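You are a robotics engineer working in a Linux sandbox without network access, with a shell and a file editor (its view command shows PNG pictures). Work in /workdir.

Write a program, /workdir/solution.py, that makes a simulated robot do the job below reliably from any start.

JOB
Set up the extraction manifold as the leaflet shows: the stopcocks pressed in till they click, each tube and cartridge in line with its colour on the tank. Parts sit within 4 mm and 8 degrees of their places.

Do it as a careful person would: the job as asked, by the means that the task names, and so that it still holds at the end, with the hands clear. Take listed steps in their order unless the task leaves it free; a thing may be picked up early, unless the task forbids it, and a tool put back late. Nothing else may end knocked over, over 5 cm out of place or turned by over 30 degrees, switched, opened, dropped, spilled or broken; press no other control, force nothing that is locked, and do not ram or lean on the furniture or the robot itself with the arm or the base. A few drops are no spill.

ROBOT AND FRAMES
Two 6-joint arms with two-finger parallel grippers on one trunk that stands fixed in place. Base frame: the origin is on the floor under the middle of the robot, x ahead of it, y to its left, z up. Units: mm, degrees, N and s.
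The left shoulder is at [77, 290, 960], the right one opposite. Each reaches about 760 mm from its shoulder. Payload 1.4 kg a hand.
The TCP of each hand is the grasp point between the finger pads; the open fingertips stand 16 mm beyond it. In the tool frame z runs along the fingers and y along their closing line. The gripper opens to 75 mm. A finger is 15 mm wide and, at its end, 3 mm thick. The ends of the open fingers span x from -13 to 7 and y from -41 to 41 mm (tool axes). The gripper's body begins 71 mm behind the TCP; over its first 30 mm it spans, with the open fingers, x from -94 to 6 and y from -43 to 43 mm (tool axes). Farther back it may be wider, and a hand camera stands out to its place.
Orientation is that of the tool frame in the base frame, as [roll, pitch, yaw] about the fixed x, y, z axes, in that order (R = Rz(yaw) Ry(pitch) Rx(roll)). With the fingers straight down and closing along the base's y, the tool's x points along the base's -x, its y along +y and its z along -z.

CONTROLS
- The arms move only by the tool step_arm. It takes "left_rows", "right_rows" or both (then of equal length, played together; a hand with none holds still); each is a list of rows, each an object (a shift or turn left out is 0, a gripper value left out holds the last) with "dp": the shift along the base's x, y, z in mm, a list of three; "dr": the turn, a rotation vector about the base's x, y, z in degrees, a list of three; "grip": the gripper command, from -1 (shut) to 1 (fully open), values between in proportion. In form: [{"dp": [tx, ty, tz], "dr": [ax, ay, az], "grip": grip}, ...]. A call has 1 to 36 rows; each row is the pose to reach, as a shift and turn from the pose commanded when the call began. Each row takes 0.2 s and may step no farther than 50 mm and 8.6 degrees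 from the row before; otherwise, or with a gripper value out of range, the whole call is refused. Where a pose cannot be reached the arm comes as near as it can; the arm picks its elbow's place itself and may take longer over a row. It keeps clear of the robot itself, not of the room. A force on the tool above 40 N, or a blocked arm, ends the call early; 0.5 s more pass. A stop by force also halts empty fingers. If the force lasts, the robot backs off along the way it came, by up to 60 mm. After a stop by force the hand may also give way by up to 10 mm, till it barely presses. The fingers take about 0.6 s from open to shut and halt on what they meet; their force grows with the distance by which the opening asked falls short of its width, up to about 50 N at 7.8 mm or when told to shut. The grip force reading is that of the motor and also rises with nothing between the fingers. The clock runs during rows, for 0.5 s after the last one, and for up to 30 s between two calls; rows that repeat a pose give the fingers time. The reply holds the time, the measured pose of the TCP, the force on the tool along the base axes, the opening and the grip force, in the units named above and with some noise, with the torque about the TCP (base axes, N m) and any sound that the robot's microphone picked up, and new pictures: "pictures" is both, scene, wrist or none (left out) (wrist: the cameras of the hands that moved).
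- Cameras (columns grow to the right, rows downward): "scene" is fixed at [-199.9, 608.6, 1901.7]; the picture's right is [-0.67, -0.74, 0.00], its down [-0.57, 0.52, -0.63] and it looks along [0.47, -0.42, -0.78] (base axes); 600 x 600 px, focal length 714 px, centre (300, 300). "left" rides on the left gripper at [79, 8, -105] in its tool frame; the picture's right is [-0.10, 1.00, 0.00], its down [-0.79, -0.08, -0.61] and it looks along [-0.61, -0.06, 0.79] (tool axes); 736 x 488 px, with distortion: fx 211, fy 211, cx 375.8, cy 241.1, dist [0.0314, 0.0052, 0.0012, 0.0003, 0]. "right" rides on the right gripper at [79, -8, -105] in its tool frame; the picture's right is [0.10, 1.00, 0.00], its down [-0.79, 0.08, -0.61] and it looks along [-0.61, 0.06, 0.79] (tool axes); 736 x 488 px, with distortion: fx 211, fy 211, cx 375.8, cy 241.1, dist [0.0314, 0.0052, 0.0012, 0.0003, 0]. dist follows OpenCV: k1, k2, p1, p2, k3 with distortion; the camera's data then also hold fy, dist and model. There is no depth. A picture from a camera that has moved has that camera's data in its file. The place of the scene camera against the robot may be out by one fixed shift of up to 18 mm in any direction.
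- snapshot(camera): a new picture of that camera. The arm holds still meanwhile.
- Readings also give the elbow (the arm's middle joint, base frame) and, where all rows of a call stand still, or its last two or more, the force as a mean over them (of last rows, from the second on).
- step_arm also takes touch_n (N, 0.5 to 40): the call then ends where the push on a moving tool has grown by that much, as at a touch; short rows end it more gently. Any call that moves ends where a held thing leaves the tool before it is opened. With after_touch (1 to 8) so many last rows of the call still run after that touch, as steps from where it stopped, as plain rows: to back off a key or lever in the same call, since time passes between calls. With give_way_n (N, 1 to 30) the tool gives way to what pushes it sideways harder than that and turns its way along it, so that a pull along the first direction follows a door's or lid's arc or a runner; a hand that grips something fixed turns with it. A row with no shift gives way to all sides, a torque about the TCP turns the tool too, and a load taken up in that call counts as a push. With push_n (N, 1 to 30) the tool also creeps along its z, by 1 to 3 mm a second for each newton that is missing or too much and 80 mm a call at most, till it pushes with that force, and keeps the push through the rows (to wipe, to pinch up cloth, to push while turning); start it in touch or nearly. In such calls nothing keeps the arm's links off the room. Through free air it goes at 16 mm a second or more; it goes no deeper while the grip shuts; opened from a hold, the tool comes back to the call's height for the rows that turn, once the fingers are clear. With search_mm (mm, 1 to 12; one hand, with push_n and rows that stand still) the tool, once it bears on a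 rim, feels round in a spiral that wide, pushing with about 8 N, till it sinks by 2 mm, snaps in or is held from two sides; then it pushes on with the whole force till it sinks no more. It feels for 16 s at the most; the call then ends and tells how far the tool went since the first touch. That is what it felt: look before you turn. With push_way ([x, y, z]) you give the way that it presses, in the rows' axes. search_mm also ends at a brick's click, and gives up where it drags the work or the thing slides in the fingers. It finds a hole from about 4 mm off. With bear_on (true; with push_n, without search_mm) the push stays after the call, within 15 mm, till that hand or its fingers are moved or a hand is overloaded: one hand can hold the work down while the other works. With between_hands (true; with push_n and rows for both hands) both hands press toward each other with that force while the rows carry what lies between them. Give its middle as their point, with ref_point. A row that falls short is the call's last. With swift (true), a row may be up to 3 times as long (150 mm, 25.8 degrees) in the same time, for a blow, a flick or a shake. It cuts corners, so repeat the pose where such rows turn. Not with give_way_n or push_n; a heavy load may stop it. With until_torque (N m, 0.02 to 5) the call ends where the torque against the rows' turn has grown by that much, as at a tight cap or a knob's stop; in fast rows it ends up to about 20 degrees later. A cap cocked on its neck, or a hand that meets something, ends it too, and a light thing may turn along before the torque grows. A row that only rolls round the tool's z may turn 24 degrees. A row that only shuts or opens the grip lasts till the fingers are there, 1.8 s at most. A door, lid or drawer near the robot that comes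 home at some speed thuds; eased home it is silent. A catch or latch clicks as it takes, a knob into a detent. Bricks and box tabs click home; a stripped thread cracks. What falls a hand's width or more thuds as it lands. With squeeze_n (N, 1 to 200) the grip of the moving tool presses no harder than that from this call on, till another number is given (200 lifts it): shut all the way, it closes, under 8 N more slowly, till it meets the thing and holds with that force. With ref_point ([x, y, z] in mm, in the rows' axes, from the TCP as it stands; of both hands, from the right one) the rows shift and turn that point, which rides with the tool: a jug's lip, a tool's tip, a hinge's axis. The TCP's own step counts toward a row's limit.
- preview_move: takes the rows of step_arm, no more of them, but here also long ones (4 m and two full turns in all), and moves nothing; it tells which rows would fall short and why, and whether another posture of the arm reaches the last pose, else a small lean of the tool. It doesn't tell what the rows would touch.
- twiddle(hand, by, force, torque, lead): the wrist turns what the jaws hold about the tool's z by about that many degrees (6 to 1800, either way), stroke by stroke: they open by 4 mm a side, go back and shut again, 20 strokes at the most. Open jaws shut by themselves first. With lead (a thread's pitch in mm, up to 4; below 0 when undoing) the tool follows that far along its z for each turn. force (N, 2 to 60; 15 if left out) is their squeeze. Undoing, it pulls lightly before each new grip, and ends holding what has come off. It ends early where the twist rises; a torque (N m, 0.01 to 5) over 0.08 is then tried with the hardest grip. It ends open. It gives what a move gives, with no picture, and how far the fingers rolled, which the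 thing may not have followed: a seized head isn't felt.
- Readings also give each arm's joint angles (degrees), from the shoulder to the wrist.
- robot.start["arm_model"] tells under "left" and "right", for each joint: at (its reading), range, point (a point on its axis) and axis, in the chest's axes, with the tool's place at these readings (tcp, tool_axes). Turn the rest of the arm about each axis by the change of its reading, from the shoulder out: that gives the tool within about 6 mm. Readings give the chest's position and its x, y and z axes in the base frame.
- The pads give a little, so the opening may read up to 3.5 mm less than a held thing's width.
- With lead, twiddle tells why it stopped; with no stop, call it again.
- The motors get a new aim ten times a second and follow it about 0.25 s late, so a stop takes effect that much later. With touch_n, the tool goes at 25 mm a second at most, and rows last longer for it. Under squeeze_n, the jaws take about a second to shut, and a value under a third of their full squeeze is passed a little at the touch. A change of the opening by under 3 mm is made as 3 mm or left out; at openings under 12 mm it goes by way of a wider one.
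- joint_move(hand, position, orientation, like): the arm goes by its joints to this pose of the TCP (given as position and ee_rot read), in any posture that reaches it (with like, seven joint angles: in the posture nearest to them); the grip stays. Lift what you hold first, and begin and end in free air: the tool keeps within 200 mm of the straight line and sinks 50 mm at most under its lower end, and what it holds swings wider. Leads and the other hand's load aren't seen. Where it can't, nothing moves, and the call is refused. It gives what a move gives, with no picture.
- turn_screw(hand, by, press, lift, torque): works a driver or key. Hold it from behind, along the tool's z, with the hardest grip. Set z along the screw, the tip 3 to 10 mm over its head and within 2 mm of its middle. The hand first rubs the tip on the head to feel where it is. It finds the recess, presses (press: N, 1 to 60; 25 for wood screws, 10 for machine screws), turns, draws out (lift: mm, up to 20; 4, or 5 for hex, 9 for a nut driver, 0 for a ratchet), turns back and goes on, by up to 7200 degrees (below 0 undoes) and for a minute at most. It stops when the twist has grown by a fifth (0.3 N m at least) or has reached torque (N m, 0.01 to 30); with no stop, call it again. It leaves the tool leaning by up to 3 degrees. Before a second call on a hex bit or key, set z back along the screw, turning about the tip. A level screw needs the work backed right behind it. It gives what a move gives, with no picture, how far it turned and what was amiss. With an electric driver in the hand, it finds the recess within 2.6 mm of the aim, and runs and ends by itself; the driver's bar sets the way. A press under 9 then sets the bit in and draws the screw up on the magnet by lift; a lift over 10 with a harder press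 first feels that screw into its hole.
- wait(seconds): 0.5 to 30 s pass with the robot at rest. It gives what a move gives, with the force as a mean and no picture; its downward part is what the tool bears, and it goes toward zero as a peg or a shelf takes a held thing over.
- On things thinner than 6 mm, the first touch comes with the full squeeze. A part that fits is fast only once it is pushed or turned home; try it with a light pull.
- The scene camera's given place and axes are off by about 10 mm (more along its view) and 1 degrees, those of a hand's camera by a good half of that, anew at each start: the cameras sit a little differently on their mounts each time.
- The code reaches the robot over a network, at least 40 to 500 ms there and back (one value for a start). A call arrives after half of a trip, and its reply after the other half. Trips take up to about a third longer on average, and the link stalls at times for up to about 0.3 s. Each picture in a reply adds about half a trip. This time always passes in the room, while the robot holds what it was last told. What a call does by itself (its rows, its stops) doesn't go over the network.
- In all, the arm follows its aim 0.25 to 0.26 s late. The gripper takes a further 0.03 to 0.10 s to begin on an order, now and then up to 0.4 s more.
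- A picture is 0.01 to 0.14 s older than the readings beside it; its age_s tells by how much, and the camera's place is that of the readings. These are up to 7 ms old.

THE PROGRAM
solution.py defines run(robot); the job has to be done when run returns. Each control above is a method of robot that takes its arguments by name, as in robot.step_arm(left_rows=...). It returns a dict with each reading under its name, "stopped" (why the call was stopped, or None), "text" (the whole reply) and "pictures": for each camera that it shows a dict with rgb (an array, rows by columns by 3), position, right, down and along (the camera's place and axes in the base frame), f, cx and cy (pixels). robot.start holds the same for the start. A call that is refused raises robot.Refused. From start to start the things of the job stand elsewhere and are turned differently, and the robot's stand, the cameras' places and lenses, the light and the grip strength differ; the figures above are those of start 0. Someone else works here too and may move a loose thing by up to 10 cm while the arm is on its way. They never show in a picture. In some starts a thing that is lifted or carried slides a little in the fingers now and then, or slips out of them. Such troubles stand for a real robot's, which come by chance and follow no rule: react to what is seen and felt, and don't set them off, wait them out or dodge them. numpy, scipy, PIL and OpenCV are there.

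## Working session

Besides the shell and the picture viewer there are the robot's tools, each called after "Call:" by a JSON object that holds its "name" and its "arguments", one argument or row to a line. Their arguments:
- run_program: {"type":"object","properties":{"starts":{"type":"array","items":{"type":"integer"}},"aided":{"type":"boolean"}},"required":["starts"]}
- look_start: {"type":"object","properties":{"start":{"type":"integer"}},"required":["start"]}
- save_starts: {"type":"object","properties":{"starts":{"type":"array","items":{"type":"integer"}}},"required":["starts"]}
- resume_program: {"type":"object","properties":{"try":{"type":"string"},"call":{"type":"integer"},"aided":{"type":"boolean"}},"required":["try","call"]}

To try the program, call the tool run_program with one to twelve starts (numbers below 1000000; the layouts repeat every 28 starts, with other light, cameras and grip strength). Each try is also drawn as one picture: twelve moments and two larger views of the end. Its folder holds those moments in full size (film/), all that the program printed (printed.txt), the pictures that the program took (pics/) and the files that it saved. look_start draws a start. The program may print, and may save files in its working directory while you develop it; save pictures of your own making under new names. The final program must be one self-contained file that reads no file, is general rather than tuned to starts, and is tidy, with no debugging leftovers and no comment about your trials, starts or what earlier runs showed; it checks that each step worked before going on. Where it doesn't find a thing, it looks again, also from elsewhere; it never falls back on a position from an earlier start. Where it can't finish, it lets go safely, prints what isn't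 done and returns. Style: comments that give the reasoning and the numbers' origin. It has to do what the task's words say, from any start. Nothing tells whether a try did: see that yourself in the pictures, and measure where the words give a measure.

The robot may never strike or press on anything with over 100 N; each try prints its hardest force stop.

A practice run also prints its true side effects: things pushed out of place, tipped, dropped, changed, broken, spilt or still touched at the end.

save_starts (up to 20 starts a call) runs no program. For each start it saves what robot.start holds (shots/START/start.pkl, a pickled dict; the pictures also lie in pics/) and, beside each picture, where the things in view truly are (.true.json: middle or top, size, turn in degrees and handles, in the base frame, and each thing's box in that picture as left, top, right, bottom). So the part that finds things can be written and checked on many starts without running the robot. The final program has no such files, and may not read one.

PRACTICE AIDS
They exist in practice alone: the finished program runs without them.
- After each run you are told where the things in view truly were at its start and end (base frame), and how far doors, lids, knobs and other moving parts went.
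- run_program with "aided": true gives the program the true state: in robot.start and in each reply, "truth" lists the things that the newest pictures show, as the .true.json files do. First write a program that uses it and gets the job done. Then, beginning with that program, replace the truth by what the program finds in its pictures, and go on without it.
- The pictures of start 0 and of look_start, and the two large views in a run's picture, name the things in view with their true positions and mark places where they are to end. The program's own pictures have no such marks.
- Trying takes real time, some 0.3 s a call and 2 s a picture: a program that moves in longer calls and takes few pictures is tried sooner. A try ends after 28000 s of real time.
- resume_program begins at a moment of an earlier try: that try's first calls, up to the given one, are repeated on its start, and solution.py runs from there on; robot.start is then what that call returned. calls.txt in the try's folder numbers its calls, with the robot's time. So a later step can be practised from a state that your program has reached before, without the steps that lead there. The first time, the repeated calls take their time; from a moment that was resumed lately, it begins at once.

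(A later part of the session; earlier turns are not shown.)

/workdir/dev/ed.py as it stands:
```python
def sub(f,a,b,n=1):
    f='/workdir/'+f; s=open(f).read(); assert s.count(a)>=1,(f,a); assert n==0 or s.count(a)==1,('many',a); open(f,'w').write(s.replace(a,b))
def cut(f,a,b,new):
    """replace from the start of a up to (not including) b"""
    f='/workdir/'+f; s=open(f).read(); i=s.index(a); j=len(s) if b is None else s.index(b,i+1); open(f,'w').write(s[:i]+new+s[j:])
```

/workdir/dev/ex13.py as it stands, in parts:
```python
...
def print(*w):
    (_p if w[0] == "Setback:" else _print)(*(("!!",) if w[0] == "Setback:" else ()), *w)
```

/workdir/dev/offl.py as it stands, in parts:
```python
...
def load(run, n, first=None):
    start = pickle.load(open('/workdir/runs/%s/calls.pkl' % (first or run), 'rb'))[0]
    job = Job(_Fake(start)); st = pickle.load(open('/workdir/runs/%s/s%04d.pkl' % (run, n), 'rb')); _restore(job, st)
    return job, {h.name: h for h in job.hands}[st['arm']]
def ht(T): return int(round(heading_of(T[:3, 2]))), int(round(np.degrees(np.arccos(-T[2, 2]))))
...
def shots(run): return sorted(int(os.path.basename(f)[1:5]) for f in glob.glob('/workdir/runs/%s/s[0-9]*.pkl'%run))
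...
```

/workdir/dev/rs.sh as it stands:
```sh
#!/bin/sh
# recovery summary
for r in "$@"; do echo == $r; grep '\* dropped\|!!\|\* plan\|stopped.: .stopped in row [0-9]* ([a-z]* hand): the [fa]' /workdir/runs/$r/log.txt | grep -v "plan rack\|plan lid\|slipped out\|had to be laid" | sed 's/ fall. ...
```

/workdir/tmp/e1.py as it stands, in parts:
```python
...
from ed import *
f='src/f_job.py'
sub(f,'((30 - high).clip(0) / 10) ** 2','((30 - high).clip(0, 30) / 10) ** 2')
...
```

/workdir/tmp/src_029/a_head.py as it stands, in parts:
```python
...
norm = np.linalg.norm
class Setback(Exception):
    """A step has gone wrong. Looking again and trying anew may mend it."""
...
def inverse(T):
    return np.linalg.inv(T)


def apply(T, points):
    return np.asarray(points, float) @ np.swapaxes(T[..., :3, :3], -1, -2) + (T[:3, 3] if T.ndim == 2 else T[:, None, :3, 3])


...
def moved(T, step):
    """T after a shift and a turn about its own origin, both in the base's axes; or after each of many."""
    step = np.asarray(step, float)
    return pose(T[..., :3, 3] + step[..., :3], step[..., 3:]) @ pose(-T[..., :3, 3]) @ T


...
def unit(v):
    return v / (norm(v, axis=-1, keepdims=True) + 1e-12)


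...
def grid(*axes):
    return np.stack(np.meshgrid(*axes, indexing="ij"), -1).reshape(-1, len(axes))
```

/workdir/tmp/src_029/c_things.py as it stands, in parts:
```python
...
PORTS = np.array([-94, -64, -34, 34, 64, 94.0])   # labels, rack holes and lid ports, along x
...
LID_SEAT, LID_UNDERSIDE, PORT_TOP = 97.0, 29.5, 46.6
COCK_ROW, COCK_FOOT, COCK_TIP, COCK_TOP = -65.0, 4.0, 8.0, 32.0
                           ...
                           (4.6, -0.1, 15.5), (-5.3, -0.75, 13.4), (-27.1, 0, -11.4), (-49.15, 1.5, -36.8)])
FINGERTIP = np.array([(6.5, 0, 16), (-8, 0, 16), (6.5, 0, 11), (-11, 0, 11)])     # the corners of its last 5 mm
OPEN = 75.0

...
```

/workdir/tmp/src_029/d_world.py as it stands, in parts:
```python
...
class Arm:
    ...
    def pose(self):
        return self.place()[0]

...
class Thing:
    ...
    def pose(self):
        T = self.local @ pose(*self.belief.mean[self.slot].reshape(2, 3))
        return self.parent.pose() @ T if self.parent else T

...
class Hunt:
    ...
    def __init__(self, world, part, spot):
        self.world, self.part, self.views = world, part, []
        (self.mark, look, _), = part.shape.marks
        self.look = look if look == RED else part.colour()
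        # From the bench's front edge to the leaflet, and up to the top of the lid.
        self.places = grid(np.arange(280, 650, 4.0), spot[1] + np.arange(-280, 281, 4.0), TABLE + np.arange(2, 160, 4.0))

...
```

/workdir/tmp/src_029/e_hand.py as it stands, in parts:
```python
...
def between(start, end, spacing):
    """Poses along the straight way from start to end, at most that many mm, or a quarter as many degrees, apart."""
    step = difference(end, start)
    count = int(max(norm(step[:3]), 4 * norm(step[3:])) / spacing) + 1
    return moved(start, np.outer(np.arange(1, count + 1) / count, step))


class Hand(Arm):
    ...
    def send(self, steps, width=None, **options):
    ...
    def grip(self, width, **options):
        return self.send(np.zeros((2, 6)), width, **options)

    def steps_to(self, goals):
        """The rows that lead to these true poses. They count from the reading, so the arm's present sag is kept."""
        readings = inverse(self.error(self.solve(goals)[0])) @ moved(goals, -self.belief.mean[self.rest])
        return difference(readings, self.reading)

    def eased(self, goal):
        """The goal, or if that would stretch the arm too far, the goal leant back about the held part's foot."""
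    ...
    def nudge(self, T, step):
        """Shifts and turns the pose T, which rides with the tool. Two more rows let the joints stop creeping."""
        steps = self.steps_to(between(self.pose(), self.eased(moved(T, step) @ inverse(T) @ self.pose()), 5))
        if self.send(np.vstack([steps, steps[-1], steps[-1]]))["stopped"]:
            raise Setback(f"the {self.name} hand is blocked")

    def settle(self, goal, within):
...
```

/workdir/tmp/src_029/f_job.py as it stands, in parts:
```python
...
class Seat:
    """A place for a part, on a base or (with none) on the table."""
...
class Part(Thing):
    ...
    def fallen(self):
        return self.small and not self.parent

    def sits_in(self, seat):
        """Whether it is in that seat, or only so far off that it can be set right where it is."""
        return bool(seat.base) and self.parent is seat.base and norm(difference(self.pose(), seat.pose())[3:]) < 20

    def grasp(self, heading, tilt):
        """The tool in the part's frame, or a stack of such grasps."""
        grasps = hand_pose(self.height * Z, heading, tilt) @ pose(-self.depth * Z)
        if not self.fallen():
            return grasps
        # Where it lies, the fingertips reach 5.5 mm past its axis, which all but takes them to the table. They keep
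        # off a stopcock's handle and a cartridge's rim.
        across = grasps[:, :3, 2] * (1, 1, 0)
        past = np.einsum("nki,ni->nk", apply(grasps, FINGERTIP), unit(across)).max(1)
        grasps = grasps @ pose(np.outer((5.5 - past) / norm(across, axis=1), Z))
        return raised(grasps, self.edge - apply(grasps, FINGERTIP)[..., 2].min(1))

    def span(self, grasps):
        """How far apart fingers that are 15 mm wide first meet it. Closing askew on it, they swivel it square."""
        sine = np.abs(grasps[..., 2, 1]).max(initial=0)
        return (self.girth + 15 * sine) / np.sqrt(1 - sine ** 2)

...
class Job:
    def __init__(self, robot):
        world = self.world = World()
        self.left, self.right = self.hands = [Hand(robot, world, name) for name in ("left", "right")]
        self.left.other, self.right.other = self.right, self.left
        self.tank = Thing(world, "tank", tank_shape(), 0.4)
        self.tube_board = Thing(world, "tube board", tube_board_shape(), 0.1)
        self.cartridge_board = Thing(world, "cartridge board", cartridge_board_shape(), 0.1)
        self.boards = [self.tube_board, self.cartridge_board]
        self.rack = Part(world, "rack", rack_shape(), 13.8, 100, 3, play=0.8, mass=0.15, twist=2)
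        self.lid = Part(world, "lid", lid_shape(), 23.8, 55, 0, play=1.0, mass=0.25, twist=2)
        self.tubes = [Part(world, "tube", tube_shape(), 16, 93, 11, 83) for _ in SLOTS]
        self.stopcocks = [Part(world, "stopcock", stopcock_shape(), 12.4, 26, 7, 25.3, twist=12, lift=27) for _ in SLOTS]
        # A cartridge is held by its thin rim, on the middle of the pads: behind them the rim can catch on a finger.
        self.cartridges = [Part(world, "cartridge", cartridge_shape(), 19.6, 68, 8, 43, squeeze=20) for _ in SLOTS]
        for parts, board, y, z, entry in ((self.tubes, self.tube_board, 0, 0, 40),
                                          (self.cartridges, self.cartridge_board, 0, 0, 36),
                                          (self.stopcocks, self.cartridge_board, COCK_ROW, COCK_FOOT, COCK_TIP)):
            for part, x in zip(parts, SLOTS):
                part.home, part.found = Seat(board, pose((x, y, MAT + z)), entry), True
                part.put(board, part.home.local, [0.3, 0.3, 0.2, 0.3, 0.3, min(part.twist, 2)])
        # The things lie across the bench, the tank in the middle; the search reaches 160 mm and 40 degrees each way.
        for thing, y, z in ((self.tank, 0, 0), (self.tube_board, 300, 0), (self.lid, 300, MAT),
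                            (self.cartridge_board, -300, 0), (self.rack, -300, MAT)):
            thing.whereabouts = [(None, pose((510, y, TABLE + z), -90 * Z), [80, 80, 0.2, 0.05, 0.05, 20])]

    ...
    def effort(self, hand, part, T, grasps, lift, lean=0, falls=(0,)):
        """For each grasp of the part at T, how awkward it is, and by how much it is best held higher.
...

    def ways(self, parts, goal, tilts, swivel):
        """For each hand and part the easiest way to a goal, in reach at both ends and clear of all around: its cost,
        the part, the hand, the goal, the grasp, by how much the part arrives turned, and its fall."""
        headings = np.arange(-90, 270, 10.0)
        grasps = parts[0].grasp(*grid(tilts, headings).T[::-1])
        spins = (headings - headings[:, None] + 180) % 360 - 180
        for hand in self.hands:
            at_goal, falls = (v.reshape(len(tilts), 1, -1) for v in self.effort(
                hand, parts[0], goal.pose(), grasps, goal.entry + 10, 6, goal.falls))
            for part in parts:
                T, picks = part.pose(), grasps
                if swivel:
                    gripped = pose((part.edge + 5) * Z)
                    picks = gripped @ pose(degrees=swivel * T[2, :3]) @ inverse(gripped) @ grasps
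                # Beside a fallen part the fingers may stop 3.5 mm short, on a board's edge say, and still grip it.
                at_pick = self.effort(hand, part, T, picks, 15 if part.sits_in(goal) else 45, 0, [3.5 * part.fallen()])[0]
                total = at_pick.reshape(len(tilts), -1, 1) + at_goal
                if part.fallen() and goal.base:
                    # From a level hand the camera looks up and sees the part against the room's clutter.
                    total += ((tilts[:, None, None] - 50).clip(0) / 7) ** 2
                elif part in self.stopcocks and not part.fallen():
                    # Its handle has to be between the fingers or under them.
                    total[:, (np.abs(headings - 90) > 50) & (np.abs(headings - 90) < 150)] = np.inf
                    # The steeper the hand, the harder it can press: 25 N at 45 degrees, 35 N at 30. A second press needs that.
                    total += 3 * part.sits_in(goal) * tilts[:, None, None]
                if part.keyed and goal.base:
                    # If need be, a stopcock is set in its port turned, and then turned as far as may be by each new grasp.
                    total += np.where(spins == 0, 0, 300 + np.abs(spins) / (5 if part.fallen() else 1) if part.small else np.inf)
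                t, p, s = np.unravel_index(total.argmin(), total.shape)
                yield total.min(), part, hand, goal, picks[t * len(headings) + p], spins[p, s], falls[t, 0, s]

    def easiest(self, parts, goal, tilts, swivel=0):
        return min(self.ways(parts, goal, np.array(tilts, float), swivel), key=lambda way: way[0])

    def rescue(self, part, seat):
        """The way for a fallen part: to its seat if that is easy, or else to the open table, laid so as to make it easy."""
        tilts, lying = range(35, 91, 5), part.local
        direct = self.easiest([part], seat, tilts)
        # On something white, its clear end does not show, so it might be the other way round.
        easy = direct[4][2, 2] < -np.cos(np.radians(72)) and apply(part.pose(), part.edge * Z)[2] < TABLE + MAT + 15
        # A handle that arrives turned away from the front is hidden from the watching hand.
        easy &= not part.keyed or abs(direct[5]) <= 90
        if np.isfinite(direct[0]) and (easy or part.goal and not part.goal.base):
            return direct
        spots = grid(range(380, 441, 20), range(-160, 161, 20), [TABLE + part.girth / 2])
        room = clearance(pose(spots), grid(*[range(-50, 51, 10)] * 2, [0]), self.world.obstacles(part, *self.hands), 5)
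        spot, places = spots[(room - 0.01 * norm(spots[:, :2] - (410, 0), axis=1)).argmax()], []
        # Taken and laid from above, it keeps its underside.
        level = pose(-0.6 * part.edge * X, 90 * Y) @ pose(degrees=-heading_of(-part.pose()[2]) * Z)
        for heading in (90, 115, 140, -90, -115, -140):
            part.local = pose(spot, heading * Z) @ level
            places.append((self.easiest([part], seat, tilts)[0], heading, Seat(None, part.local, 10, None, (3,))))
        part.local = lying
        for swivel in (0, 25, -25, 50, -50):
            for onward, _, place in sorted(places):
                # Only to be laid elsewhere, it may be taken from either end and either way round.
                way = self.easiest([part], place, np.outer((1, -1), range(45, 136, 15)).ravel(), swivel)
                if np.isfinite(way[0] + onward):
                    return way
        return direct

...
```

```bash
cd /workdir/dev; ./rs.sh 029_start9 029_start12 029_start20 029_start3; cat t41.py
```

```text
== 029_start9
57 plan sc 15 left (60, 40) seat r [6.3 6.9];75 dropped sc 15 [ 324.4 -130. 778.8];87 plan sc 15 right (-20, 90) ('lay', ([411.6, 9.8, 746.2]), -140) r [0.4 3.7];129 plan sc 15 left (0, 55) ('turned', 40) r [0.2 8. ];176 !! rack is not where it should be;203 !! rack is not where it should be;229 !! rack is not where it should be;229 !! FAILED sc the rack is not where it should be;268 plan sc 16 left (60, 45) seat r [6.5 7. ];285 dropped sc 16 [348.5 -86.2 781.2];297 plan sc 16 left (-20, 55) ('turned', 59) r [-0.7 8. ];339 !! sc sits 1.2 mm and 61.8 degrees off;339 plan sc 16 left (60, 45) seat r [8. 7.];389 !! RECOVERED sc;389 plan sc 17 right (120, 55) seat r [6.9 3.6];399 !! rack is not where it should be;402 dropped sc 17 [ 365.1 -396.8 934.7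];433 !! sc is not found;438 !! sc is not found;443 !! sc is not found;443 !! FAILED sc the sc is not found;443 plan sc 18 right (120, 45) seat r [6.5 6.4];458 dropped sc 18 [ 317.2 -256.9 778.1];471 !! sc or its place is out of reach;471 !! FAILED sc the sc or its place is out of reach;472 plan sc 19 right (110, 40) seat r [6.4 6.9];487 dropped sc 19 [ 320. -154.6 778.7];499 plan sc 19 left (-20, 75) ('lay', ([406.4, -93.8, 746.2]), 115) r [-1.8 3. ];541 plan sc 19 right (-20, 55) ('turned', 109) r [-0. 8.];584 !! sc sits 1.5 mm and 109.2 degrees off;584 plan sc 19 right (90, 65) seat r [8. 8.];630 !! RECOVERED sc;630 plan sc 20 right (110, 35) seat r [6.3 6.9];647 dropped sc 20 [ 323.7 -244.1 778.9];659 plan sc 20 left (143, 65) ('lay', ([406.4, -93.8, 746.2]), 115) r [-1.7 2.8];676 !! fingers have missed the sc;690 plan sc 20 right (-160, 85) ('turned', 0) r [-0.1 6.1];725 !! sc has not clicked;725 plan sc 20 right (140, 25) seat r [6. 5.6];996 !! sc does not go in;996 plan sc 20 right (140, 25) seat r [6.1 5.7];999 !! sc is not where it should be;1013 plan sc 20 right (-20, 60) ('lay', ([411.6, -89.8, 746.2]), 140) r [1.3 2.8];1026 !! fingers have missed the sc;1039 !! sc is not found;1053 !! sc is not found;1067 !! sc is not found;1067 !! FAILED sc the sc is not found;
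== 029_start12
60 plan sc 15 left (50, 30) seat r [6.4 7. ];69 !! rack is not where it should be;75 plan sc 15 left (50, 30) seat r [6.4 7. ];82 !! rack is not where it should be;88 plan sc 15 left (60, 30) seat r [6.4 7. ];105 dropped sc 15 [379.8 -0.5 779.1];117 plan sc 15 left (-20, 75) ('lay', ([411.6, 9.8, 746.2]), -140) r [-0.1 3.1];154 plan sc 15 left (0, 55) ('turned', 9) r [0.1 8. ];165 !! fingers have missed the sc;177 plan sc 15 right (-10, 75) ('lay', ([411.6, 9.8, 746.2]), -140) r [-0.1 2.7];218 plan sc 15 left (0, 55) ('turned', 9) r [0.4 8. ];229 !! fingers have missed the sc;241 plan sc 15 left (-10, 55) ('turned', 20) r [1. 8.];287 !! sc sits 1.7 mm and 11.2 degrees off;287 plan sc 15 left (70, 25) seat r [8. 7.1];324 !! RECOVERED sc;324 plan sc 16 left (70, 40) seat r [6.4 6.7];340 dropped sc 16 [ 330.5 -105.2 779.9];352 plan sc 16 right (-20, 90) ('lay', ([411.6, 9.8, 746.2]), -140) r [-0.3 3.5];392 plan sc 16 left (0, 65) ('turned', 0) r [0.5 5. ];602 !! sc does not go in;602 plan sc 16 left (0, 65) ('turned', 0) r [0.1 4.8];618 !! fingers have missed the sc;630 plan sc 16 left (10, 60) ('turned', 0) r [-1.4 4.6];681 !! sc is not found;694 !! sc is not found;705 plan sc 16 left (150, 61) ('lay', ([411.6, -9.8, 746.2]), 140) r [-5.1 3. ];715 !! fingers have missed the sc;729 !! sc is not found;729 !! FAILED sc the sc is not found;730 plan sc 17 left (60, 50) seat r [6.8 6.4];749 dropped sc 17 [353.9 -68.1 778.8];761 plan sc 17 left (-170, 75) ('lay', ([411.6, -9.8, 746.2]), 140) r [-0.3 3.1];803 plan sc 17 right (-160, 55) ('turned', -50) r [0.5 6.7];844 !! sc sits 1.7 mm and 41.0 degrees off;844 plan sc 17 left (100, 35) seat r [6.2 6.9];898 !! RECOVERED sc;898 plan sc 18 right (110, 45) seat r [6.5 7. ];908 !! rack is not where it should be;911 dropped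 sc 18 [ 368.5 -399.6 931.9];927 plan sc 18 right (-20, 90) ('lay', ([411.6, -9.8, 746.2]), 140) r [-0.2 3.4];964 plan sc 18 right (-20, 55) ('turned', 109) r [0.9 8. ];1006 !! sc sits 1.5 mm and 124.0 degrees off;1006 plan sc 18 right (60, 75) ('turned', 9) r [8. 5.1];1011 !! sc is not where it should be;1016 plan sc 18 right (60, 75) ('turned', 9) r [8. 5.1];1019 !! sc is not where it should be;1024 plan sc 18 right (70, 70) seat r [8. 5.1];1072 !! RECOVERED sc;1072 plan sc 19 right (110, 45) seat r [6.6 7. ];1089 dropped sc 19 [ 318.5 -178.9 779.4];1120 !! sc is not found;1150 !! sc is not found;1180 !! sc is not found;1180 !! FAILED sc the sc is not found;1181 plan sc 20 right (100, 40) seat r [6.5 6.9];1199 dropped sc 20 [ 328.1 -149.6 779.9];1234 !! sc is not found;1268 !! sc is not found;1302 !! sc is not found;1302 !! FAILED sc the sc is not found;
== 029_start20
63 plan sc 15 left (70, 40) seat r [6.3 6.9];83 dropped sc 15 [365.4 -65.3 780.2];95 plan sc 15 left (-170, 75) ('lay', ([411.6, 9.8, 746.2]), -140) r [-1.3 3.2];121 plan sc 15 left (180, 55) ('turned', -29) r [-0.3 8. ];
== 029_start3
63 plan sc 15 left (60, 30) seat r [6.2 7. ];82 dropped sc 15 [393.4 31.3 789.3];94 plan sc 15 left (-20, 105) ('lay', ([411.6, 9.8, 746.2]), -140) r [-0.3 2.4];132 plan sc 15 left (0, 55) ('turned', 20) r [0.6 8. ];144 !! fingers have missed the sc;157 plan sc 15 right (-10, 75) ('lay', ([411.6, 9.8, 746.2]), -140) r [0.2 2.7];198 plan sc 15 left (0, 55) ('turned', 20) r [0.1 8. ];245 !! sc sits 1.6 mm and 19.7 degrees off;245 plan sc 15 left (70, 25) seat r [8. 7.1];264 !! rack is not where it should be;314 !! RECOVERED sc;314 plan sc 16 right (120, 55) seat r [6.8 7.5];334 dropped sc 16 [ 323.9 -123.1 780.4];370 !! sc is not found;398 !! sc is not found;427 !! sc is not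 found;427 !! FAILED sc the sc is not found;428 plan sc 20 right (110, 55) seat r [6.8 5.5];447 dropped sc 20 [ 322.1 -190.2 779.9];461 !! sc or its place is out of reach;461 !! FAILED sc the sc or its place is out of reach;462 plan sc 17 right (120, 40) seat r [6.3 6.5];471 !! rack is not where it should be;473 !! rack is not found;473 !! FAILED sc the rack is not found;475 dropped sc 17 [ 370.8 -430. 998.6];480 plan sc 18 right (110, 40) seat r [6.4 6.9];498 dropped sc 18 [ 328.5 -121. 781.9];510 plan sc 18 right (-20, 90) ('lay', ([411.6, 9.8, 746.2]), -140) r [0.5 3.1];551 plan sc 18 left (0, 55) ('turned', 20) r [-0.2 8. ];610 l 3 [-2.9 -0.7 -2.5] [-0.1 0.8 -0.1] -> [552.7, 12.6, 938 force on the tool passed its limit at 42 N (the readings are ;610 !! left hand is blocked;632 l 5 [-4.1 0.4 -5. ] [-1.1 2.4 0.7] -> [553.6, 11.5, 946 force on the tool passed its limit at 44 N (the readings are ;632 !! left hand is blocked;645 l 6 [ -0.7 0.1 -15.9] [ 0.2 -1.5 -1.3] -> [546.2, 11.7, force on the tool passed its limit at 42 N (the readings are ;645 !! left hand is blocked;645 !! FAILED sc the left hand is blocked;679 !! finish the left hand finds no free way;681 plan sc 19 right (110, 35) seat r [6.3 6.9];697 dropped sc 19 [ 325.8 -191.9 778.4];710 plan sc 19 right (180, 55) ('turned', 0) r [-2.5 8. ];756 !! sc has not clicked;756 plan sc 19 right (130, 30) seat r [8. 7.];808 !! sc has not clicked;808 plan sc 19 right (130, 30) seat r [7. 7.];810 !! sc is not where it should be;815 plan sc 19 right (100, 40) seat r [8. 6.9];869 !! RECOVERED sc;
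"""kinematic dry run of the whole job: t41.py layouts"""
from lay import *
LOG=[]
def _go(self,goal,pace=25,width=None,**k):
    goal=self.eased(goal); way=between(self.pose(),goal,25); a,miss=self.solve(way)
    if self.held: LOG.append((self.held.pose()[:3,3],(goal@inverse(self.pose())@self.held.pose())[:3,3],miss.max(),a,clearance(raised(between(self.pose(),goal,10),500),self.skin(self.width),[(t.shape,raised(t.pose(),500)) for t in (self.other.fingers,self.other.gripper)],40).min()))
    self.angles=a[-1]; self.reading=inverse(self.error(a[-1:]))[0]@goal
    if width is not None: self.width=width; self.fingers.shape=finger_shape(width)
Hand.go=_go
Hand.settle=lambda s,g,w:s.go(g)
def _grip(s,w,**k): s.width=w or s.part_girth; s.fingers.shape=finger_shape(s.width)
Hand.grip=_grip
def _press(s,m): s.held.clicked=True
Hand.press=_press
Job.look=lambda s,*a:None
def _insert(s,hand,seat,fall,h): hand.go(raised(seat.pose(),fall)@inverse(hand.held.pose())@hand.pose()); return True
Job.insert=_insert
_pick=Job.pick
def _pick2(s,hand,part,g): hand.part_girth=part.girth-1; _pick(s,hand,part,g)
Job.pick=_pick2
_carry=Job.carry; OUT=[]
def _carry2(s,hand,seat):
    LOG.clear(); _carry(s,hand,seat); p=hand.held
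    long=max(LOG,key=lambda l:norm((l[1]-l[0])[:2])); a=np.vstack([l[3] for l in LOG])
    OUT.append('%s%s%.0f/%.0f r%.0f%s'%(p.name[0],hand.name[0].upper(),long[0][2]-TABLE,max(l[1][2] for l in LOG)-TABLE,min(l[4] for l in LOG),' MISS%.0f'%max(l[2] for l in LOG) if max(l[2] for l in LOG)>1 else ''))
    if VERB: print(OUT[-1],[l[1].round().astype(int).tolist() for l in LOG],a.min(0).round(),a.max(0).round())
Job.carry=_carry2; VERB=0
def sim(n):
    job,cols=layout(n); OUT.clear()
    for name,parts in (('tube',job.tubes),('cartridge',job.cartridges)):
        for k,i in enumerate(cols[name]): parts[i].votes[0,k//2]=1
    for k in range(6): job.tank.votes[k,k//2]=1
    job.survey=job.inspect=lambda:None
    for h in job.hands: job.park(h)
    try: job.assemble()
    except Setback as e: OUT.append('FAIL')
    print('%2d'%n,'|'.join(OUT[1:7]+OUT[8:]),flush=True)
if __name__=='__main__':
    VERB='v' in sys.argv
    for n in sys.argv[1:]:
        if n!='v': t=time.time(); sim(int(n))
    print('%.0fs'%(time.time()-t))
```

```bash
cd /workdir/dev; cat ed.py; cat > p1.py <<'E'
from ed import *
sub('src/c_things.py','''FINGERTIP = np.array([(6.5, 0, 16), (-8, 0, 16), (6.5, 0, 11), (-11, 0, 11)])     # the corners of its last 5 mm
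''','''FINGERTIP = np.linspace([(6.5, 0, 5), (6.5, 0, 16), (-8, 0, 16)], [(6.5, 0, 16), (-8, 0, 16), (-14, 0, 5)], 25).reshape(-1, 3)
''')
cut('src/f_job.py','''        # Where it lies, the fingertips reach 5.5 mm past''','''    def span(self, grasps):''','''        # Where it lies, the fingertips reach 5.5 mm past its axis, which all but takes them to the table. From 1 mm
        # above the axis down, they keep off a stopcock's handle, which has rolled to the table too.
        tips, down = apply(grasps, FINGERTIP), unit(grasps[:, :3, 2] * (1, 1, 0))
        past = np.einsum("nki,ni->nk", tips, down)
        reach = 5.5 - past.max(1, keepdims=True)
        begin = np.where(past + reach > -1, tips[..., 2], np.inf).min(1)
        return pose(reach * down + np.outer(self.edge - begin, Z)) @ grasps

''')
sub('src/f_job.py','12.4, 26, 7, 25.3, twist','12.4, 26, 7, 24.5, twist')
sub('src/d_world.py','grid(np.arange(280, 650, 4.0), spot[1]','grid(np.arange(240, 650, 4.0), spot[1]')
sub('src/e_hand.py','''        steps = self.steps_to(between(self.pose(), self.eased(moved(T, step) @ inverse(T) @ self.pose()), 5))
        if self.send(np.vstack([steps, steps[-1], steps[-1]]))["stopped"]:
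            raise Setback(f"the {self.name} hand is blocked")
''','''        start = self.pose()
        steps = self.steps_to(between(start, self.eased(moved(T, step) @ inverse(T) @ start), 5)[:34])
        if self.send(np.vstack([steps, steps[-1], steps[-1]]))["stopped"]:
            raise Setback(f"the {self.name} hand is blocked")
        # In free air the joints' friction reads as up to 15 N.
        if norm(self.force) > 22:
            self.send(np.outer(np.arange(1, 6), 4 * np.r_[unit(self.force), 0, 0, 0]))
            raise Setback(f"the {self.name} hand pushes on something")
''')
E
PYTHONPATH=. python p1.py; cat ed.py >/dev/null; sed -n '/def grasp/,/def span/p' ../src/f_job.py
```

```text
def sub(f,a,b,n=1):
    f='/workdir/'+f; s=open(f).read(); assert s.count(a)>=1,(f,a); assert n==0 or s.count(a)==1,('many',a); open(f,'w').write(s.replace(a,b))
def cut(f,a,b,new):
    """replace from the start of a up to (not including) b"""
    f='/workdir/'+f; s=open(f).read(); i=s.index(a); j=len(s) if b is None else s.index(b,i+1); open(f,'w').write(s[:i]+new+s[j:])
    def grasp(self, heading, tilt):
        """The tool in the part's frame, or a stack of such grasps."""
        grasps = hand_pose(self.height * Z, heading, tilt) @ pose(-self.depth * Z)
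        if not self.fallen():
            return grasps
        # Where it lies, the fingertips reach 5.5 mm past its axis, which all but takes them to the table. From 1 mm
        # above the axis down, they keep off a stopcock's handle, which has rolled to the table too.
        tips, down = apply(grasps, FINGERTIP), unit(grasps[:, :3, 2] * (1, 1, 0))
        past = np.einsum("nki,ni->nk", tips, down)
        reach = 5.5 - past.max(1, keepdims=True)
        begin = np.where(past + reach > -1, tips[..., 2], np.inf).min(1)
        return pose(reach * down + np.outer(self.edge - begin, Z)) @ grasps

    def span(self, grasps):
```

```bash
cd /workdir/dev; export OMP_NUM_THREADS=1 OPENBLAS_NUM_THREADS=1; cat > p2.py <<'E'
from ed import *
sub('src/f_job.py','''                if part.keyed and goal.base:
                    # If need be, a stopcock is set in its port turned, and then turned as far as may be by each new grasp.
                    total += np.where(spins == 0, 0, 300 + np.abs(spins) / (5 if part.fallen() else 1) if part.small else np.inf)
''','''                if part.keyed and goal.base and part.fallen():
                    # It goes into its port as the hand can best hold it, if may be with its handle in the watcher's sight.
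                    total += np.abs(spins) / 30 + 300 * (np.abs(spins) > 100)
                elif part.keyed and goal.base:
                    # A stopcock that sits turned is turned back as far as may be by each new grasp.
                    total += np.where(spins == 0, 0, 300 + np.abs(spins) if part.small else np.inf)
''')
sub('src/f_job.py','''        # A handle that arrives turned away from the front is hidden from the watching hand.
        easy &= not part.keyed or abs(direct[5]) <= 90
        if np.isfinite(direct[0]) and (easy or part.goal and not part.goal.base):
''','''        if easy and direct[0] < 300 or np.isfinite(direct[0]) and part.goal and not part.goal.base:
''')
E
PYTHONPATH=. python p2.py; cat resume.py | head -40; cat > t61.py <<'E'
from offl import *
for a in sys.argv[1:]:
    run,n=a.split(':'); n=int(n); n=max(s for s in shots(run) if s<=n)
    job,arm=load(run,n)
    part=[p for p in job.stopcocks+job.tubes+job.cartridges if p.parent is None and p.pose()[2,3]>100 and p.found][-1]
    T=part.pose(); B=inverse(job.cartridge_board.pose())@T
    print(a,job.world.things.index(part),T[:3,3],T[:3,2],T[:3,1],'on board',B[:3,3],B[:3,2])
    t=time.time(); seat=Seat(job.lid,pose((PORTS[3],0,PORT_TOP-COCK_TIP)),COCK_TIP) if not part.seat else part.seat
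    part.goal=None
    c,_,hand,goal,g,spin,fall=job.rescue(part,seat)
    print('   cost %.1f'%c,hand.name,ht(g),'pick',ht(T@g),'at goal',ht(goal.pose()@pose(degrees=spin*Z)@g),'spin',spin,'lay' if not goal.base else 'seat',goal.local[:3,3],'%.0fs'%(time.time()-t))
E
python t61.py 029_start3:461 029_start9:471 029_start9:129 029_start9:297 029_start9:541 029_start9:659 029_start9:690 029_start12:154 029_start12:241 029_start12:392 029_start12:803 029_start20:121 029_start3:551 029_start3:710
```

```text
def _restore(job, st):
    W = job.world; n = len(st["mean"]); C = np.zeros((n, n)); C[np.triu_indices(n)] = st["cov"]
    W.belief.mean, W.belief.cov = st["mean"].copy(), C + C.T - np.diag(np.diag(C))
    hands = {h.name: h for h in job.hands}
    for t, row in zip(W.things, st["things"]):
        p, d = row if len(row) == 2 else (row[0], dict(local=row[1], found=row[2], votes=row[3]))
        t.parent = None if p is None else hands[p] if isinstance(p, str) else W.things[p]
        vars(t).update(d)
        if isinstance(t, Part) and isinstance(p, str): hands[p].held = t
    th = lambda i: None if i is None else W.things[i]
    for t, seats, where in zip(W.things, st.get("seats", []), st.get("where", [])):
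        t.whereabouts = [(th(p), l, s) for p, l, s in where]
        if "home" in seats: t.home = Seat(th(seats["home"][0]), *seats["home"][1:])
        if "seat" in seats: t.seat = t.goal = Seat(th(seats["seat"][0]), *seats["seat"][1:])
    for name, d in st["arms"].items():
        hands[name].calibrated = True
        for k, v in d.items():
            if v is not None: setattr(hands[name], k, v)
        hands[name].fingers.shape = finger_shape(hands[name].width)
def _resumed(robot, tries):
    """tries: list of (first folder, state file); picks the one whose reading fits."""
    best = None
    for first, state in tries:
        st = pickle.load(open("/workdir/runs/" + state, "rb"))
        if "left_position" not in robot.start: best = (0, first, st); break
        d = sum(norm(st["arms"][h]["reading"][:3, 3] - robot.start[h + "_position"]) for h in ("left", "right"))
        if best is None or d < best[0]: best = (d, first, st)
    _p("resumed", best[:2])
    robot.start = pickle.load(open("/workdir/runs/" + best[1] + "/calls.pkl", "rb"))[0]
    job = Job(robot); _restore(job, best[2]); return job
029_start3:461 20 [ 339.18 -174.17  745.73] [ 0.15 -0.99  0.01] [0.93 0.14 0.35] on board [-73.72 -99.49   6.12] [0.99 0.17 0.  ]
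   cost inf left (-90, 35) pick (132, 78) at goal (174, 35) spin 0.0 seat [-34.    0.   38.6] 17s
029_start9:471 18 [ 338.85 -288.47  745.72] [ 0.08  1.   -0.01] [-0.98  0.07 -0.18] on board [  7.77 -98.64   6.21] [-0.99  0.11 -0.01]
   cost inf left (-90, 35) pick (-60, 96) at goal (161, 35) spin 0.0 seat [34.   0.  38.6] 17s
029_start9:129 15 [411.48   7.78 744.96] [-0.76 -0.65  0.02] [ 0.65 -0.76  0.09] on board [-285.2   -16.01    5.31] [ 0.62 -0.78  0.02]
   cost 35.7 left (0, 55) pick (33, 34) at goal (-29, 55) spin 80.0 seat [-94.    0.   38.6] 1s
029_start9:297 16 [327.86 -85.8  746.2 ] [ 0.44  0.9  -0.03] [-0.84  0.42  0.34] on board [-195.   -102.98    6.61] [-0.88  0.47 -0.03]
   cost 36.1 left (-20, 55) pick (-116, 37) at goal (-29, 55) spin 100.0 seat [-64.    0.   38.6] 1s
029_start9:541 19 [414.84 -92.   745.5 ] [-0.58  0.82 -0.01] [-0.77 -0.54  0.36] on board [-186.05  -16.19    5.84] [-0.84 -0.55 -0.01]
   cost 37.5 right (-20, 60) pick (-56, 31) at goal (-29, 60) spin 100.0 seat [64.   0.  38.6] 1s
029_start9:659 20 [ 301.02 -277.46  745.5 ] [ 0.72  0.69 -0.02] [ 0.69 -0.72  0.1 ] on board [  -4.46 -136.18    6.15] [-0.67  0.74 -0.02]
   cost 53.9 right (158, 76) pick (-77, 32) at goal (10, 23) spin 10.0 lay [411.26 -89.45 746.2 ] 13s
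029_start9:690 20 [ 282.5  -278.16  745.96] [ 1.   -0.03 -0.  ] [-0.03 -0.93  0.37] on board [  -4.32 -154.62    6.64] [ 0.06  1.   -0.  ]
   cost 23.0 right (-160, 90) pick (-96, 2) at goal (25, 2) spin 0.0 lay [406.21 -93.32 746.2 ] 9s
029_start12:154 15 [409.83   5.92 746.69] [-0.75 -0.66  0.01] [ 0.66 -0.75  0.1 ] on board [-267.35  -37.16    7.1 ] [ 0.7  -0.71  0.01]
   cost 32.0 left (0, 55) pick (33, 35) at goal (-30, 55) spin 60.0 seat [-94.    0.   38.6] 1s
029_start12:241 15 [424.53  12.09 745.79] [-0.81 -0.59  0.03] [ 0.59 -0.8   0.09] on board [-274.27  -22.81    6.22] [ 0.63 -0.77  0.03]
   cost 32.3 left (-10, 55) pick (43, 34) at goal (-30, 55) spin 70.0 seat [-94.    0.   38.6] 1s
029_start12:392 16 [410.61   7.58 745.97] [-0.77 -0.64  0.03] [ 0.64 -0.76  0.08] on board [-268.94  -36.42    6.47] [ 0.68 -0.73  0.03]
   cost 30.6 left (0, 55) pick (33, 34) at goal (-19, 55) spin 70.0 seat [-64.    0.   38.6] 1s
029_start12:803 17 [409.24 -11.39 745.93] [-0.76  0.65  0.01] [0.62 0.72 0.31] on board [-250.15  -37.16    6.41] [-0.61 -0.8   0.01]
   cost 32.5 right (-160, 55) pick (-43, 35) at goal (51, 55) spin -60.0 seat [-34.    0.   38.6] 1s
029_start20:121 15 [ 278.61 -141.22  745.17] [0.75 0.66 0.  ] [ 0.66 -0.75  0.06] on board [-108.1  -168.77    5.51] [-0.74  0.67  0.01]
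   cost 34.8 left (180, 55) pick (-134, 35) at goal (-3, 55) spin -70.0 seat [-94.    0.   38.6] 1s
029_start3:551 20 [ 338.   -174.26  746.23] [ 0.14 -0.99  0.02] [0.94 0.14 0.3 ] on board [ -73.58 -100.82    6.64] [0.99 0.16 0.02]
   cost inf left (-90, 35) pick (132, 79) at goal (-90, 35) spin 0.0 lay [0. 0. 0.] 10s
029_start3:710 20 [ 338.43 -175.2   746.66] [ 0.14 -0.99  0.02] [0.94 0.14 0.32] on board [ -73.52 -101.11    7.15] [0.99 0.16 0.02]
   cost inf left (-90, 35) pick (132, 78) at goal (-90, 35) spin 0.0 lay [0. 0. 0.] 12s
```

```bash
cd /workdir/dev; export OMP_NUM_THREADS=1 OPENBLAS_NUM_THREADS=1; cat > p3.py <<'E'
from ed import *
f='src/f_job.py'
sub(f,'def ways(self, parts, goal, tilts, swivel):','def ways(self, parts, goal, tilts, swivel, short):')
sub(f,'''                # Beside a fallen part the fingers may stop 3.5 mm short, on a board's edge say, and still grip it.
                at_pick = self.effort(hand, part, T, picks, 15 if part.sits_in(goal) else 45, 0, [3.5 * part.fallen()])[0]
''','''                at_pick = self.effort(hand, part, T, picks, 15 if part.sits_in(goal) else 45, 0, [short])[0]
''')
sub(f,'''    def easiest(self, parts, goal, tilts, swivel=0):
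        return min(self.ways(parts, goal, np.array(tilts, float), swivel), key=lambda way: way[0])
''','''    def easiest(self, parts, goal, tilts, swivel=0, short=0):
        """The fingers may close askew by `swivel` degrees, and something may stop them `short` mm above their aim."""
        return min(self.ways(parts, goal, np.array(tilts, float), swivel, short), key=lambda way: way[0])
''')
sub(f,'direct = self.easiest([part], seat, tilts)','direct = self.easiest([part], seat, tilts, short=3.5)')
sub(f,'places.append((self.easiest([part], seat, tilts)[0], heading,','places.append((self.easiest([part], seat, tilts, short=3.5)[0], heading,')
sub(f,'''        for swivel in (0, 25, -25, 50, -50):
''','''        # Fingers that stop 3.5 mm short still grip well. On a board's edge they stop 7.5 mm short and only just grip.
        for swivel, short in ((0, 3.5), (25, 3.5), (-25, 3.5), (0, 8), (50, 3.5), (-50, 3.5), (25, 8), (-25, 8)):
''')
sub(f,'range(45, 136, 15)).ravel(), swivel)','range(45, 136, 15)).ravel(), swivel, short)')
sub(f,'they stop 7.5 mm short','they stop 8 mm short')
E
PYTHONPATH=. python p3.py;  python t61.py 029_start3:461 029_start9:471 029_start9:659 029_start12:705 029_start9:1013
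```

```text
029_start3:461 20 [ 339.18 -174.17  745.73] [ 0.15 -0.99  0.01] [0.93 0.14 0.35] on board [-73.72 -99.49   6.12] [0.99 0.17 0.  ]
   cost 31.9 right (-20, 90) pick (-23, 1) at goal (-50, 1) spin 0.0 lay [411.26   9.45 746.2 ] 15s
029_start9:471 18 [ 338.85 -288.47  745.72] [ 0.08  1.   -0.01] [-0.98  0.07 -0.18] on board [  7.77 -98.64   6.21] [-0.99  0.11 -0.01]
   cost 36.4 left (10, 45) pick (-94, 45) at goal (-65, 45) spin 0.0 lay [406.21 -93.32 746.2 ] 15s
029_start9:659 20 [ 301.02 -277.46  745.5 ] [ 0.72  0.69 -0.02] [ 0.69 -0.72  0.1 ] on board [  -4.46 -136.18    6.15] [-0.67  0.74 -0.02]
   cost 39.3 right (180, 120) pick (33, 29) at goal (80, 31) spin 0.0 lay [400.  -94.7 746.2] 13s
029_start12:705 16 [536.17 126.85 879.33] [0.43 0.9  0.  ] [ 0.9  -0.43  0.12] on board [-395.08   82.33  139.64] [-0.93  0.38  0.  ]
   cost 41.3 left (151, 61) pick (-68, 45) at goal (87, 45) spin 0.0 lay [411.26   9.45 746.2 ] 12s
029_start9:1013 20 [523.16 -34.97 882.35] [ 0.25 -0.97  0.  ] [0.88 0.23 0.43] on board [-239.55   93.81  142.47] [0.98 0.22 0.  ]
   cost 35.9 right (-6, 48) pick (84, 45) at goal (-60, 45) spin 0.0 lay [411.26 -89.45 746.2 ] 11s
```

```bash
cd /workdir; awk 'length>120{print FILENAME":"FNR": "length": "$0}' src/*.py | cut -c1-190
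```

```text
src/a_head.py:54: 125:     return np.asarray(points, float) @ np.swapaxes(T[..., :3, :3], -1, -2) + (T[:3, 3] if T.ndim == 2 else T[:, None, :3, 3])
src/b_shape.py:143: 121:     """For each pose of a body, how near each of these points comes to the table or an obstacle; `enough` at the most."""
src/b_shape.py:212: 124:         richer = np.subtract(*(250 * np.ptp(side.clip(max=220), axis=2) / (side.max(2) + 80) for side in (inside, outside)))
src/c_things.py:21: 129:         corners = np.array([x, LABEL_Y, LABEL_Z]) + np.array([(-1, 0, -1), (1, 0, -1), (1, 0, 1), (-1, 0, 1)]) * (11.4, 0, 10.45)
src/c_things.py:121: 122: FINGER_OUTLINE = np.array([(7, 19.6, -45.1), (6.9, 13.4, -30.1), (6.3, 6.75, -12.5), (6.45, 3.5, 5.1), (5.85, 2.05, 15.4),
src/c_things.py:123: 126: FINGERTIP = np.linspace([(6.5, 0, 5), (6.5, 0, 16), (-8, 0, 16)], [(6.5, 0, 16), (-8, 0, 16), (-14, 0, 5)], 25).reshape(-1, 3)
src/d_world.py:77: 127:             self.lens = inverse(reading) @ frame(data["position"], np.transpose([data[k] for k in ("right", "down", "along")]))
src/d_world.py:85: 124:         return turns[:, 5] @ self.home, np.einsum("nkij,kj->nki", turns[..., :3, :3], self.points) + turns[..., :3, 3], axes
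src/d_world.py:143: 121:             # Ten degrees are kept spare at each joint's ends, for steering and for a part that has swung in the fingers.
src/d_world.py:264: 129:         return rows[:, 10].astype(int), places, pixels, normals, rows[:, 9].astype(int), np.einsum("ni,nij->nj", normals, slopes)
src/d_world.py:320: 125:         """Learns from all the standing things whose outlines can be foreseen well. Returns the share of each that agrees."""
src/d_world.py:325: 124:         step, called_for = self.best_step(arm, picture, things, arm.rest, grid(*[np.arange(-6, 7.0)] * 3, [0], [0], [0]), 2)
src/d_world.py:386: 128:                 total += sign * np.where(picture.shows(pixels), maps[look][row, column], 0.3) / kinds.count((look, sign)) ** 0.5
src/d_world.py:447: 122:         """Notes the colours of the labels and the bands. Returns for each small part in view whether its colour shows."""
src/d_world.py:477: 121:         self.places = grid(np.arange(240, 650, 4.0), spot[1] + np.arange(-280, 281, 4.0), TABLE + np.arange(2, 160, 4.0))
src/d_world.py:513: 123:                     for eye, values in self.readings(places, layers)) @ (1 / np.bincount(layers)[layers]) / len(self.views)
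src/d_world.py:520: 122:         """By how many mm the part's two halves hang in the air or stick in something. Upright, it needs only its foot."""
src/d_world.py:528: 125:         """Ever fewer of these poses of the part's mark climb by ever smaller random steps. Returns the top and its score."""
src/d_world.py:530: 126:             steps = self.world.random.normal(size=(int(60 / count ** 0.5) + 2, count, 6)) * size * (0.13, 0.13, 0.13, 1, 1, 1)
src/d_world.py:533: 121:             scores = self.score(trials.reshape(-1, 4, 4) @ pose(-self.mark), int(4000 / count ** 0.5)).reshape(-1, count)
src/e_hand.py:18: 124:     # A straight elbow has to swing far for a millimetre, which jerks the hand. This much slack keeps it bent by 28 degrees.
src/f_job.py:73: 123:         """Notes that it has been gripped at T. The pads centre it between them and set it square to their closing line."""
src/f_job.py:102: 125: STEEP_VIEWS = [(0, 0, 180, 0, 0), (-10, 130, 170, 0, 0), (-10, -130, 170, -20, 0), (90, 0, 200, 0, -5), (-60, 0, 150, 0, 20)]
src/f_job.py:117: 121:         self.stopcocks = [Part(world, "stopcock", stopcock_shape(), 12.4, 26, 7, 24.5, twist=12, lift=27) for _ in SLOTS]
src/f_job.py:141: 124:             if hand.slack(view)[0] < hand.SLACK or clearance(view, hand.skin(OPEN), self.world.obstacles(hand), 25)[0] < 25:
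src/f_job.py:187: 122:         gone += [thing for thing in expected if (best.get(thing, 1) < 0.25 if thing.small else best.get(thing, 0) < 0.35)]
src/f_job.py:217: 130:         posture = (norm(outward, axis=1) / 250) ** 2 + (askew / 30) ** 2 + 5 * (1 + poses[:, 2, 2]) + (poses[:, 2, 1] / 0.05) ** 2
src/f_job.py:242: 127:                     # The steeper the hand, the harder it can press: 25 N at 45 degrees, 35 N at 30. A second press needs that.
src/f_job.py:245: 123:                     # It goes into its port as the hand can best hold it, if may be with its handle in the watcher's sight.
src/f_job.py:258: 124:         """The way for a fallen part: to its seat if that is easy, or else to the open table, laid so as to make it easy."""
src/f_job.py:272: 125:             places.append((self.easiest([part], seat, tilts, short=3.5)[0], heading, Seat(None, part.local, 10, None, (3,))))
src/f_job.py:310: 127:             way = [home.base.pose() @ pose((x, COCK_ROW - 45, home.local[2, 3] + part.lift)) for x in (home.local[0, 3], -150)]
src/f_job.py:317: 121:         """Brings the idle hand's camera to where it sees the part's way in, best at right angles to the other camera."""
src/f_job.py:324: 125:         distances, sideways, headings, tilts = grid((160, 200, 250, 310), (-0.9, 0, 0.9), range(-60, 16, 15), (20, 35, 50)).T
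src/f_job.py:338: 121:             costs -= 8 * ((np.abs(labels[..., :2]) < labels[..., 2:] * (1.5, 0.95)).all(2) * facing.clip(0, 0.7)).mean(1)
src/f_job.py:440: 127:             # A tip has but 0.35 mm of play. The funnel round its hole guides it in once the push outdoes the joints' friction.
src/f_job.py:491: 121:         """How a part misses its seat, if it does. The limits leave a fifth of the job's own for the pictures' errors."""
src/f_job.py:515: 121:         crossing = not inside and (hand.side * part.pose()[1, 3] < -100 or part.small and part.parent not in self.boards)
src/f_job.py:559: 121:         """The leaflet's steps. Each row is filled from its far end, so that the hand does not reach over what stands."""
src/f_job.py:566: 122:         lower += [(self.tubes, Seat(self.rack, pose((x, 0, RACK_FLOOR)), RACK_TOP - RACK_FLOOR, port, (0, 6, 12, 20, 30)))
```

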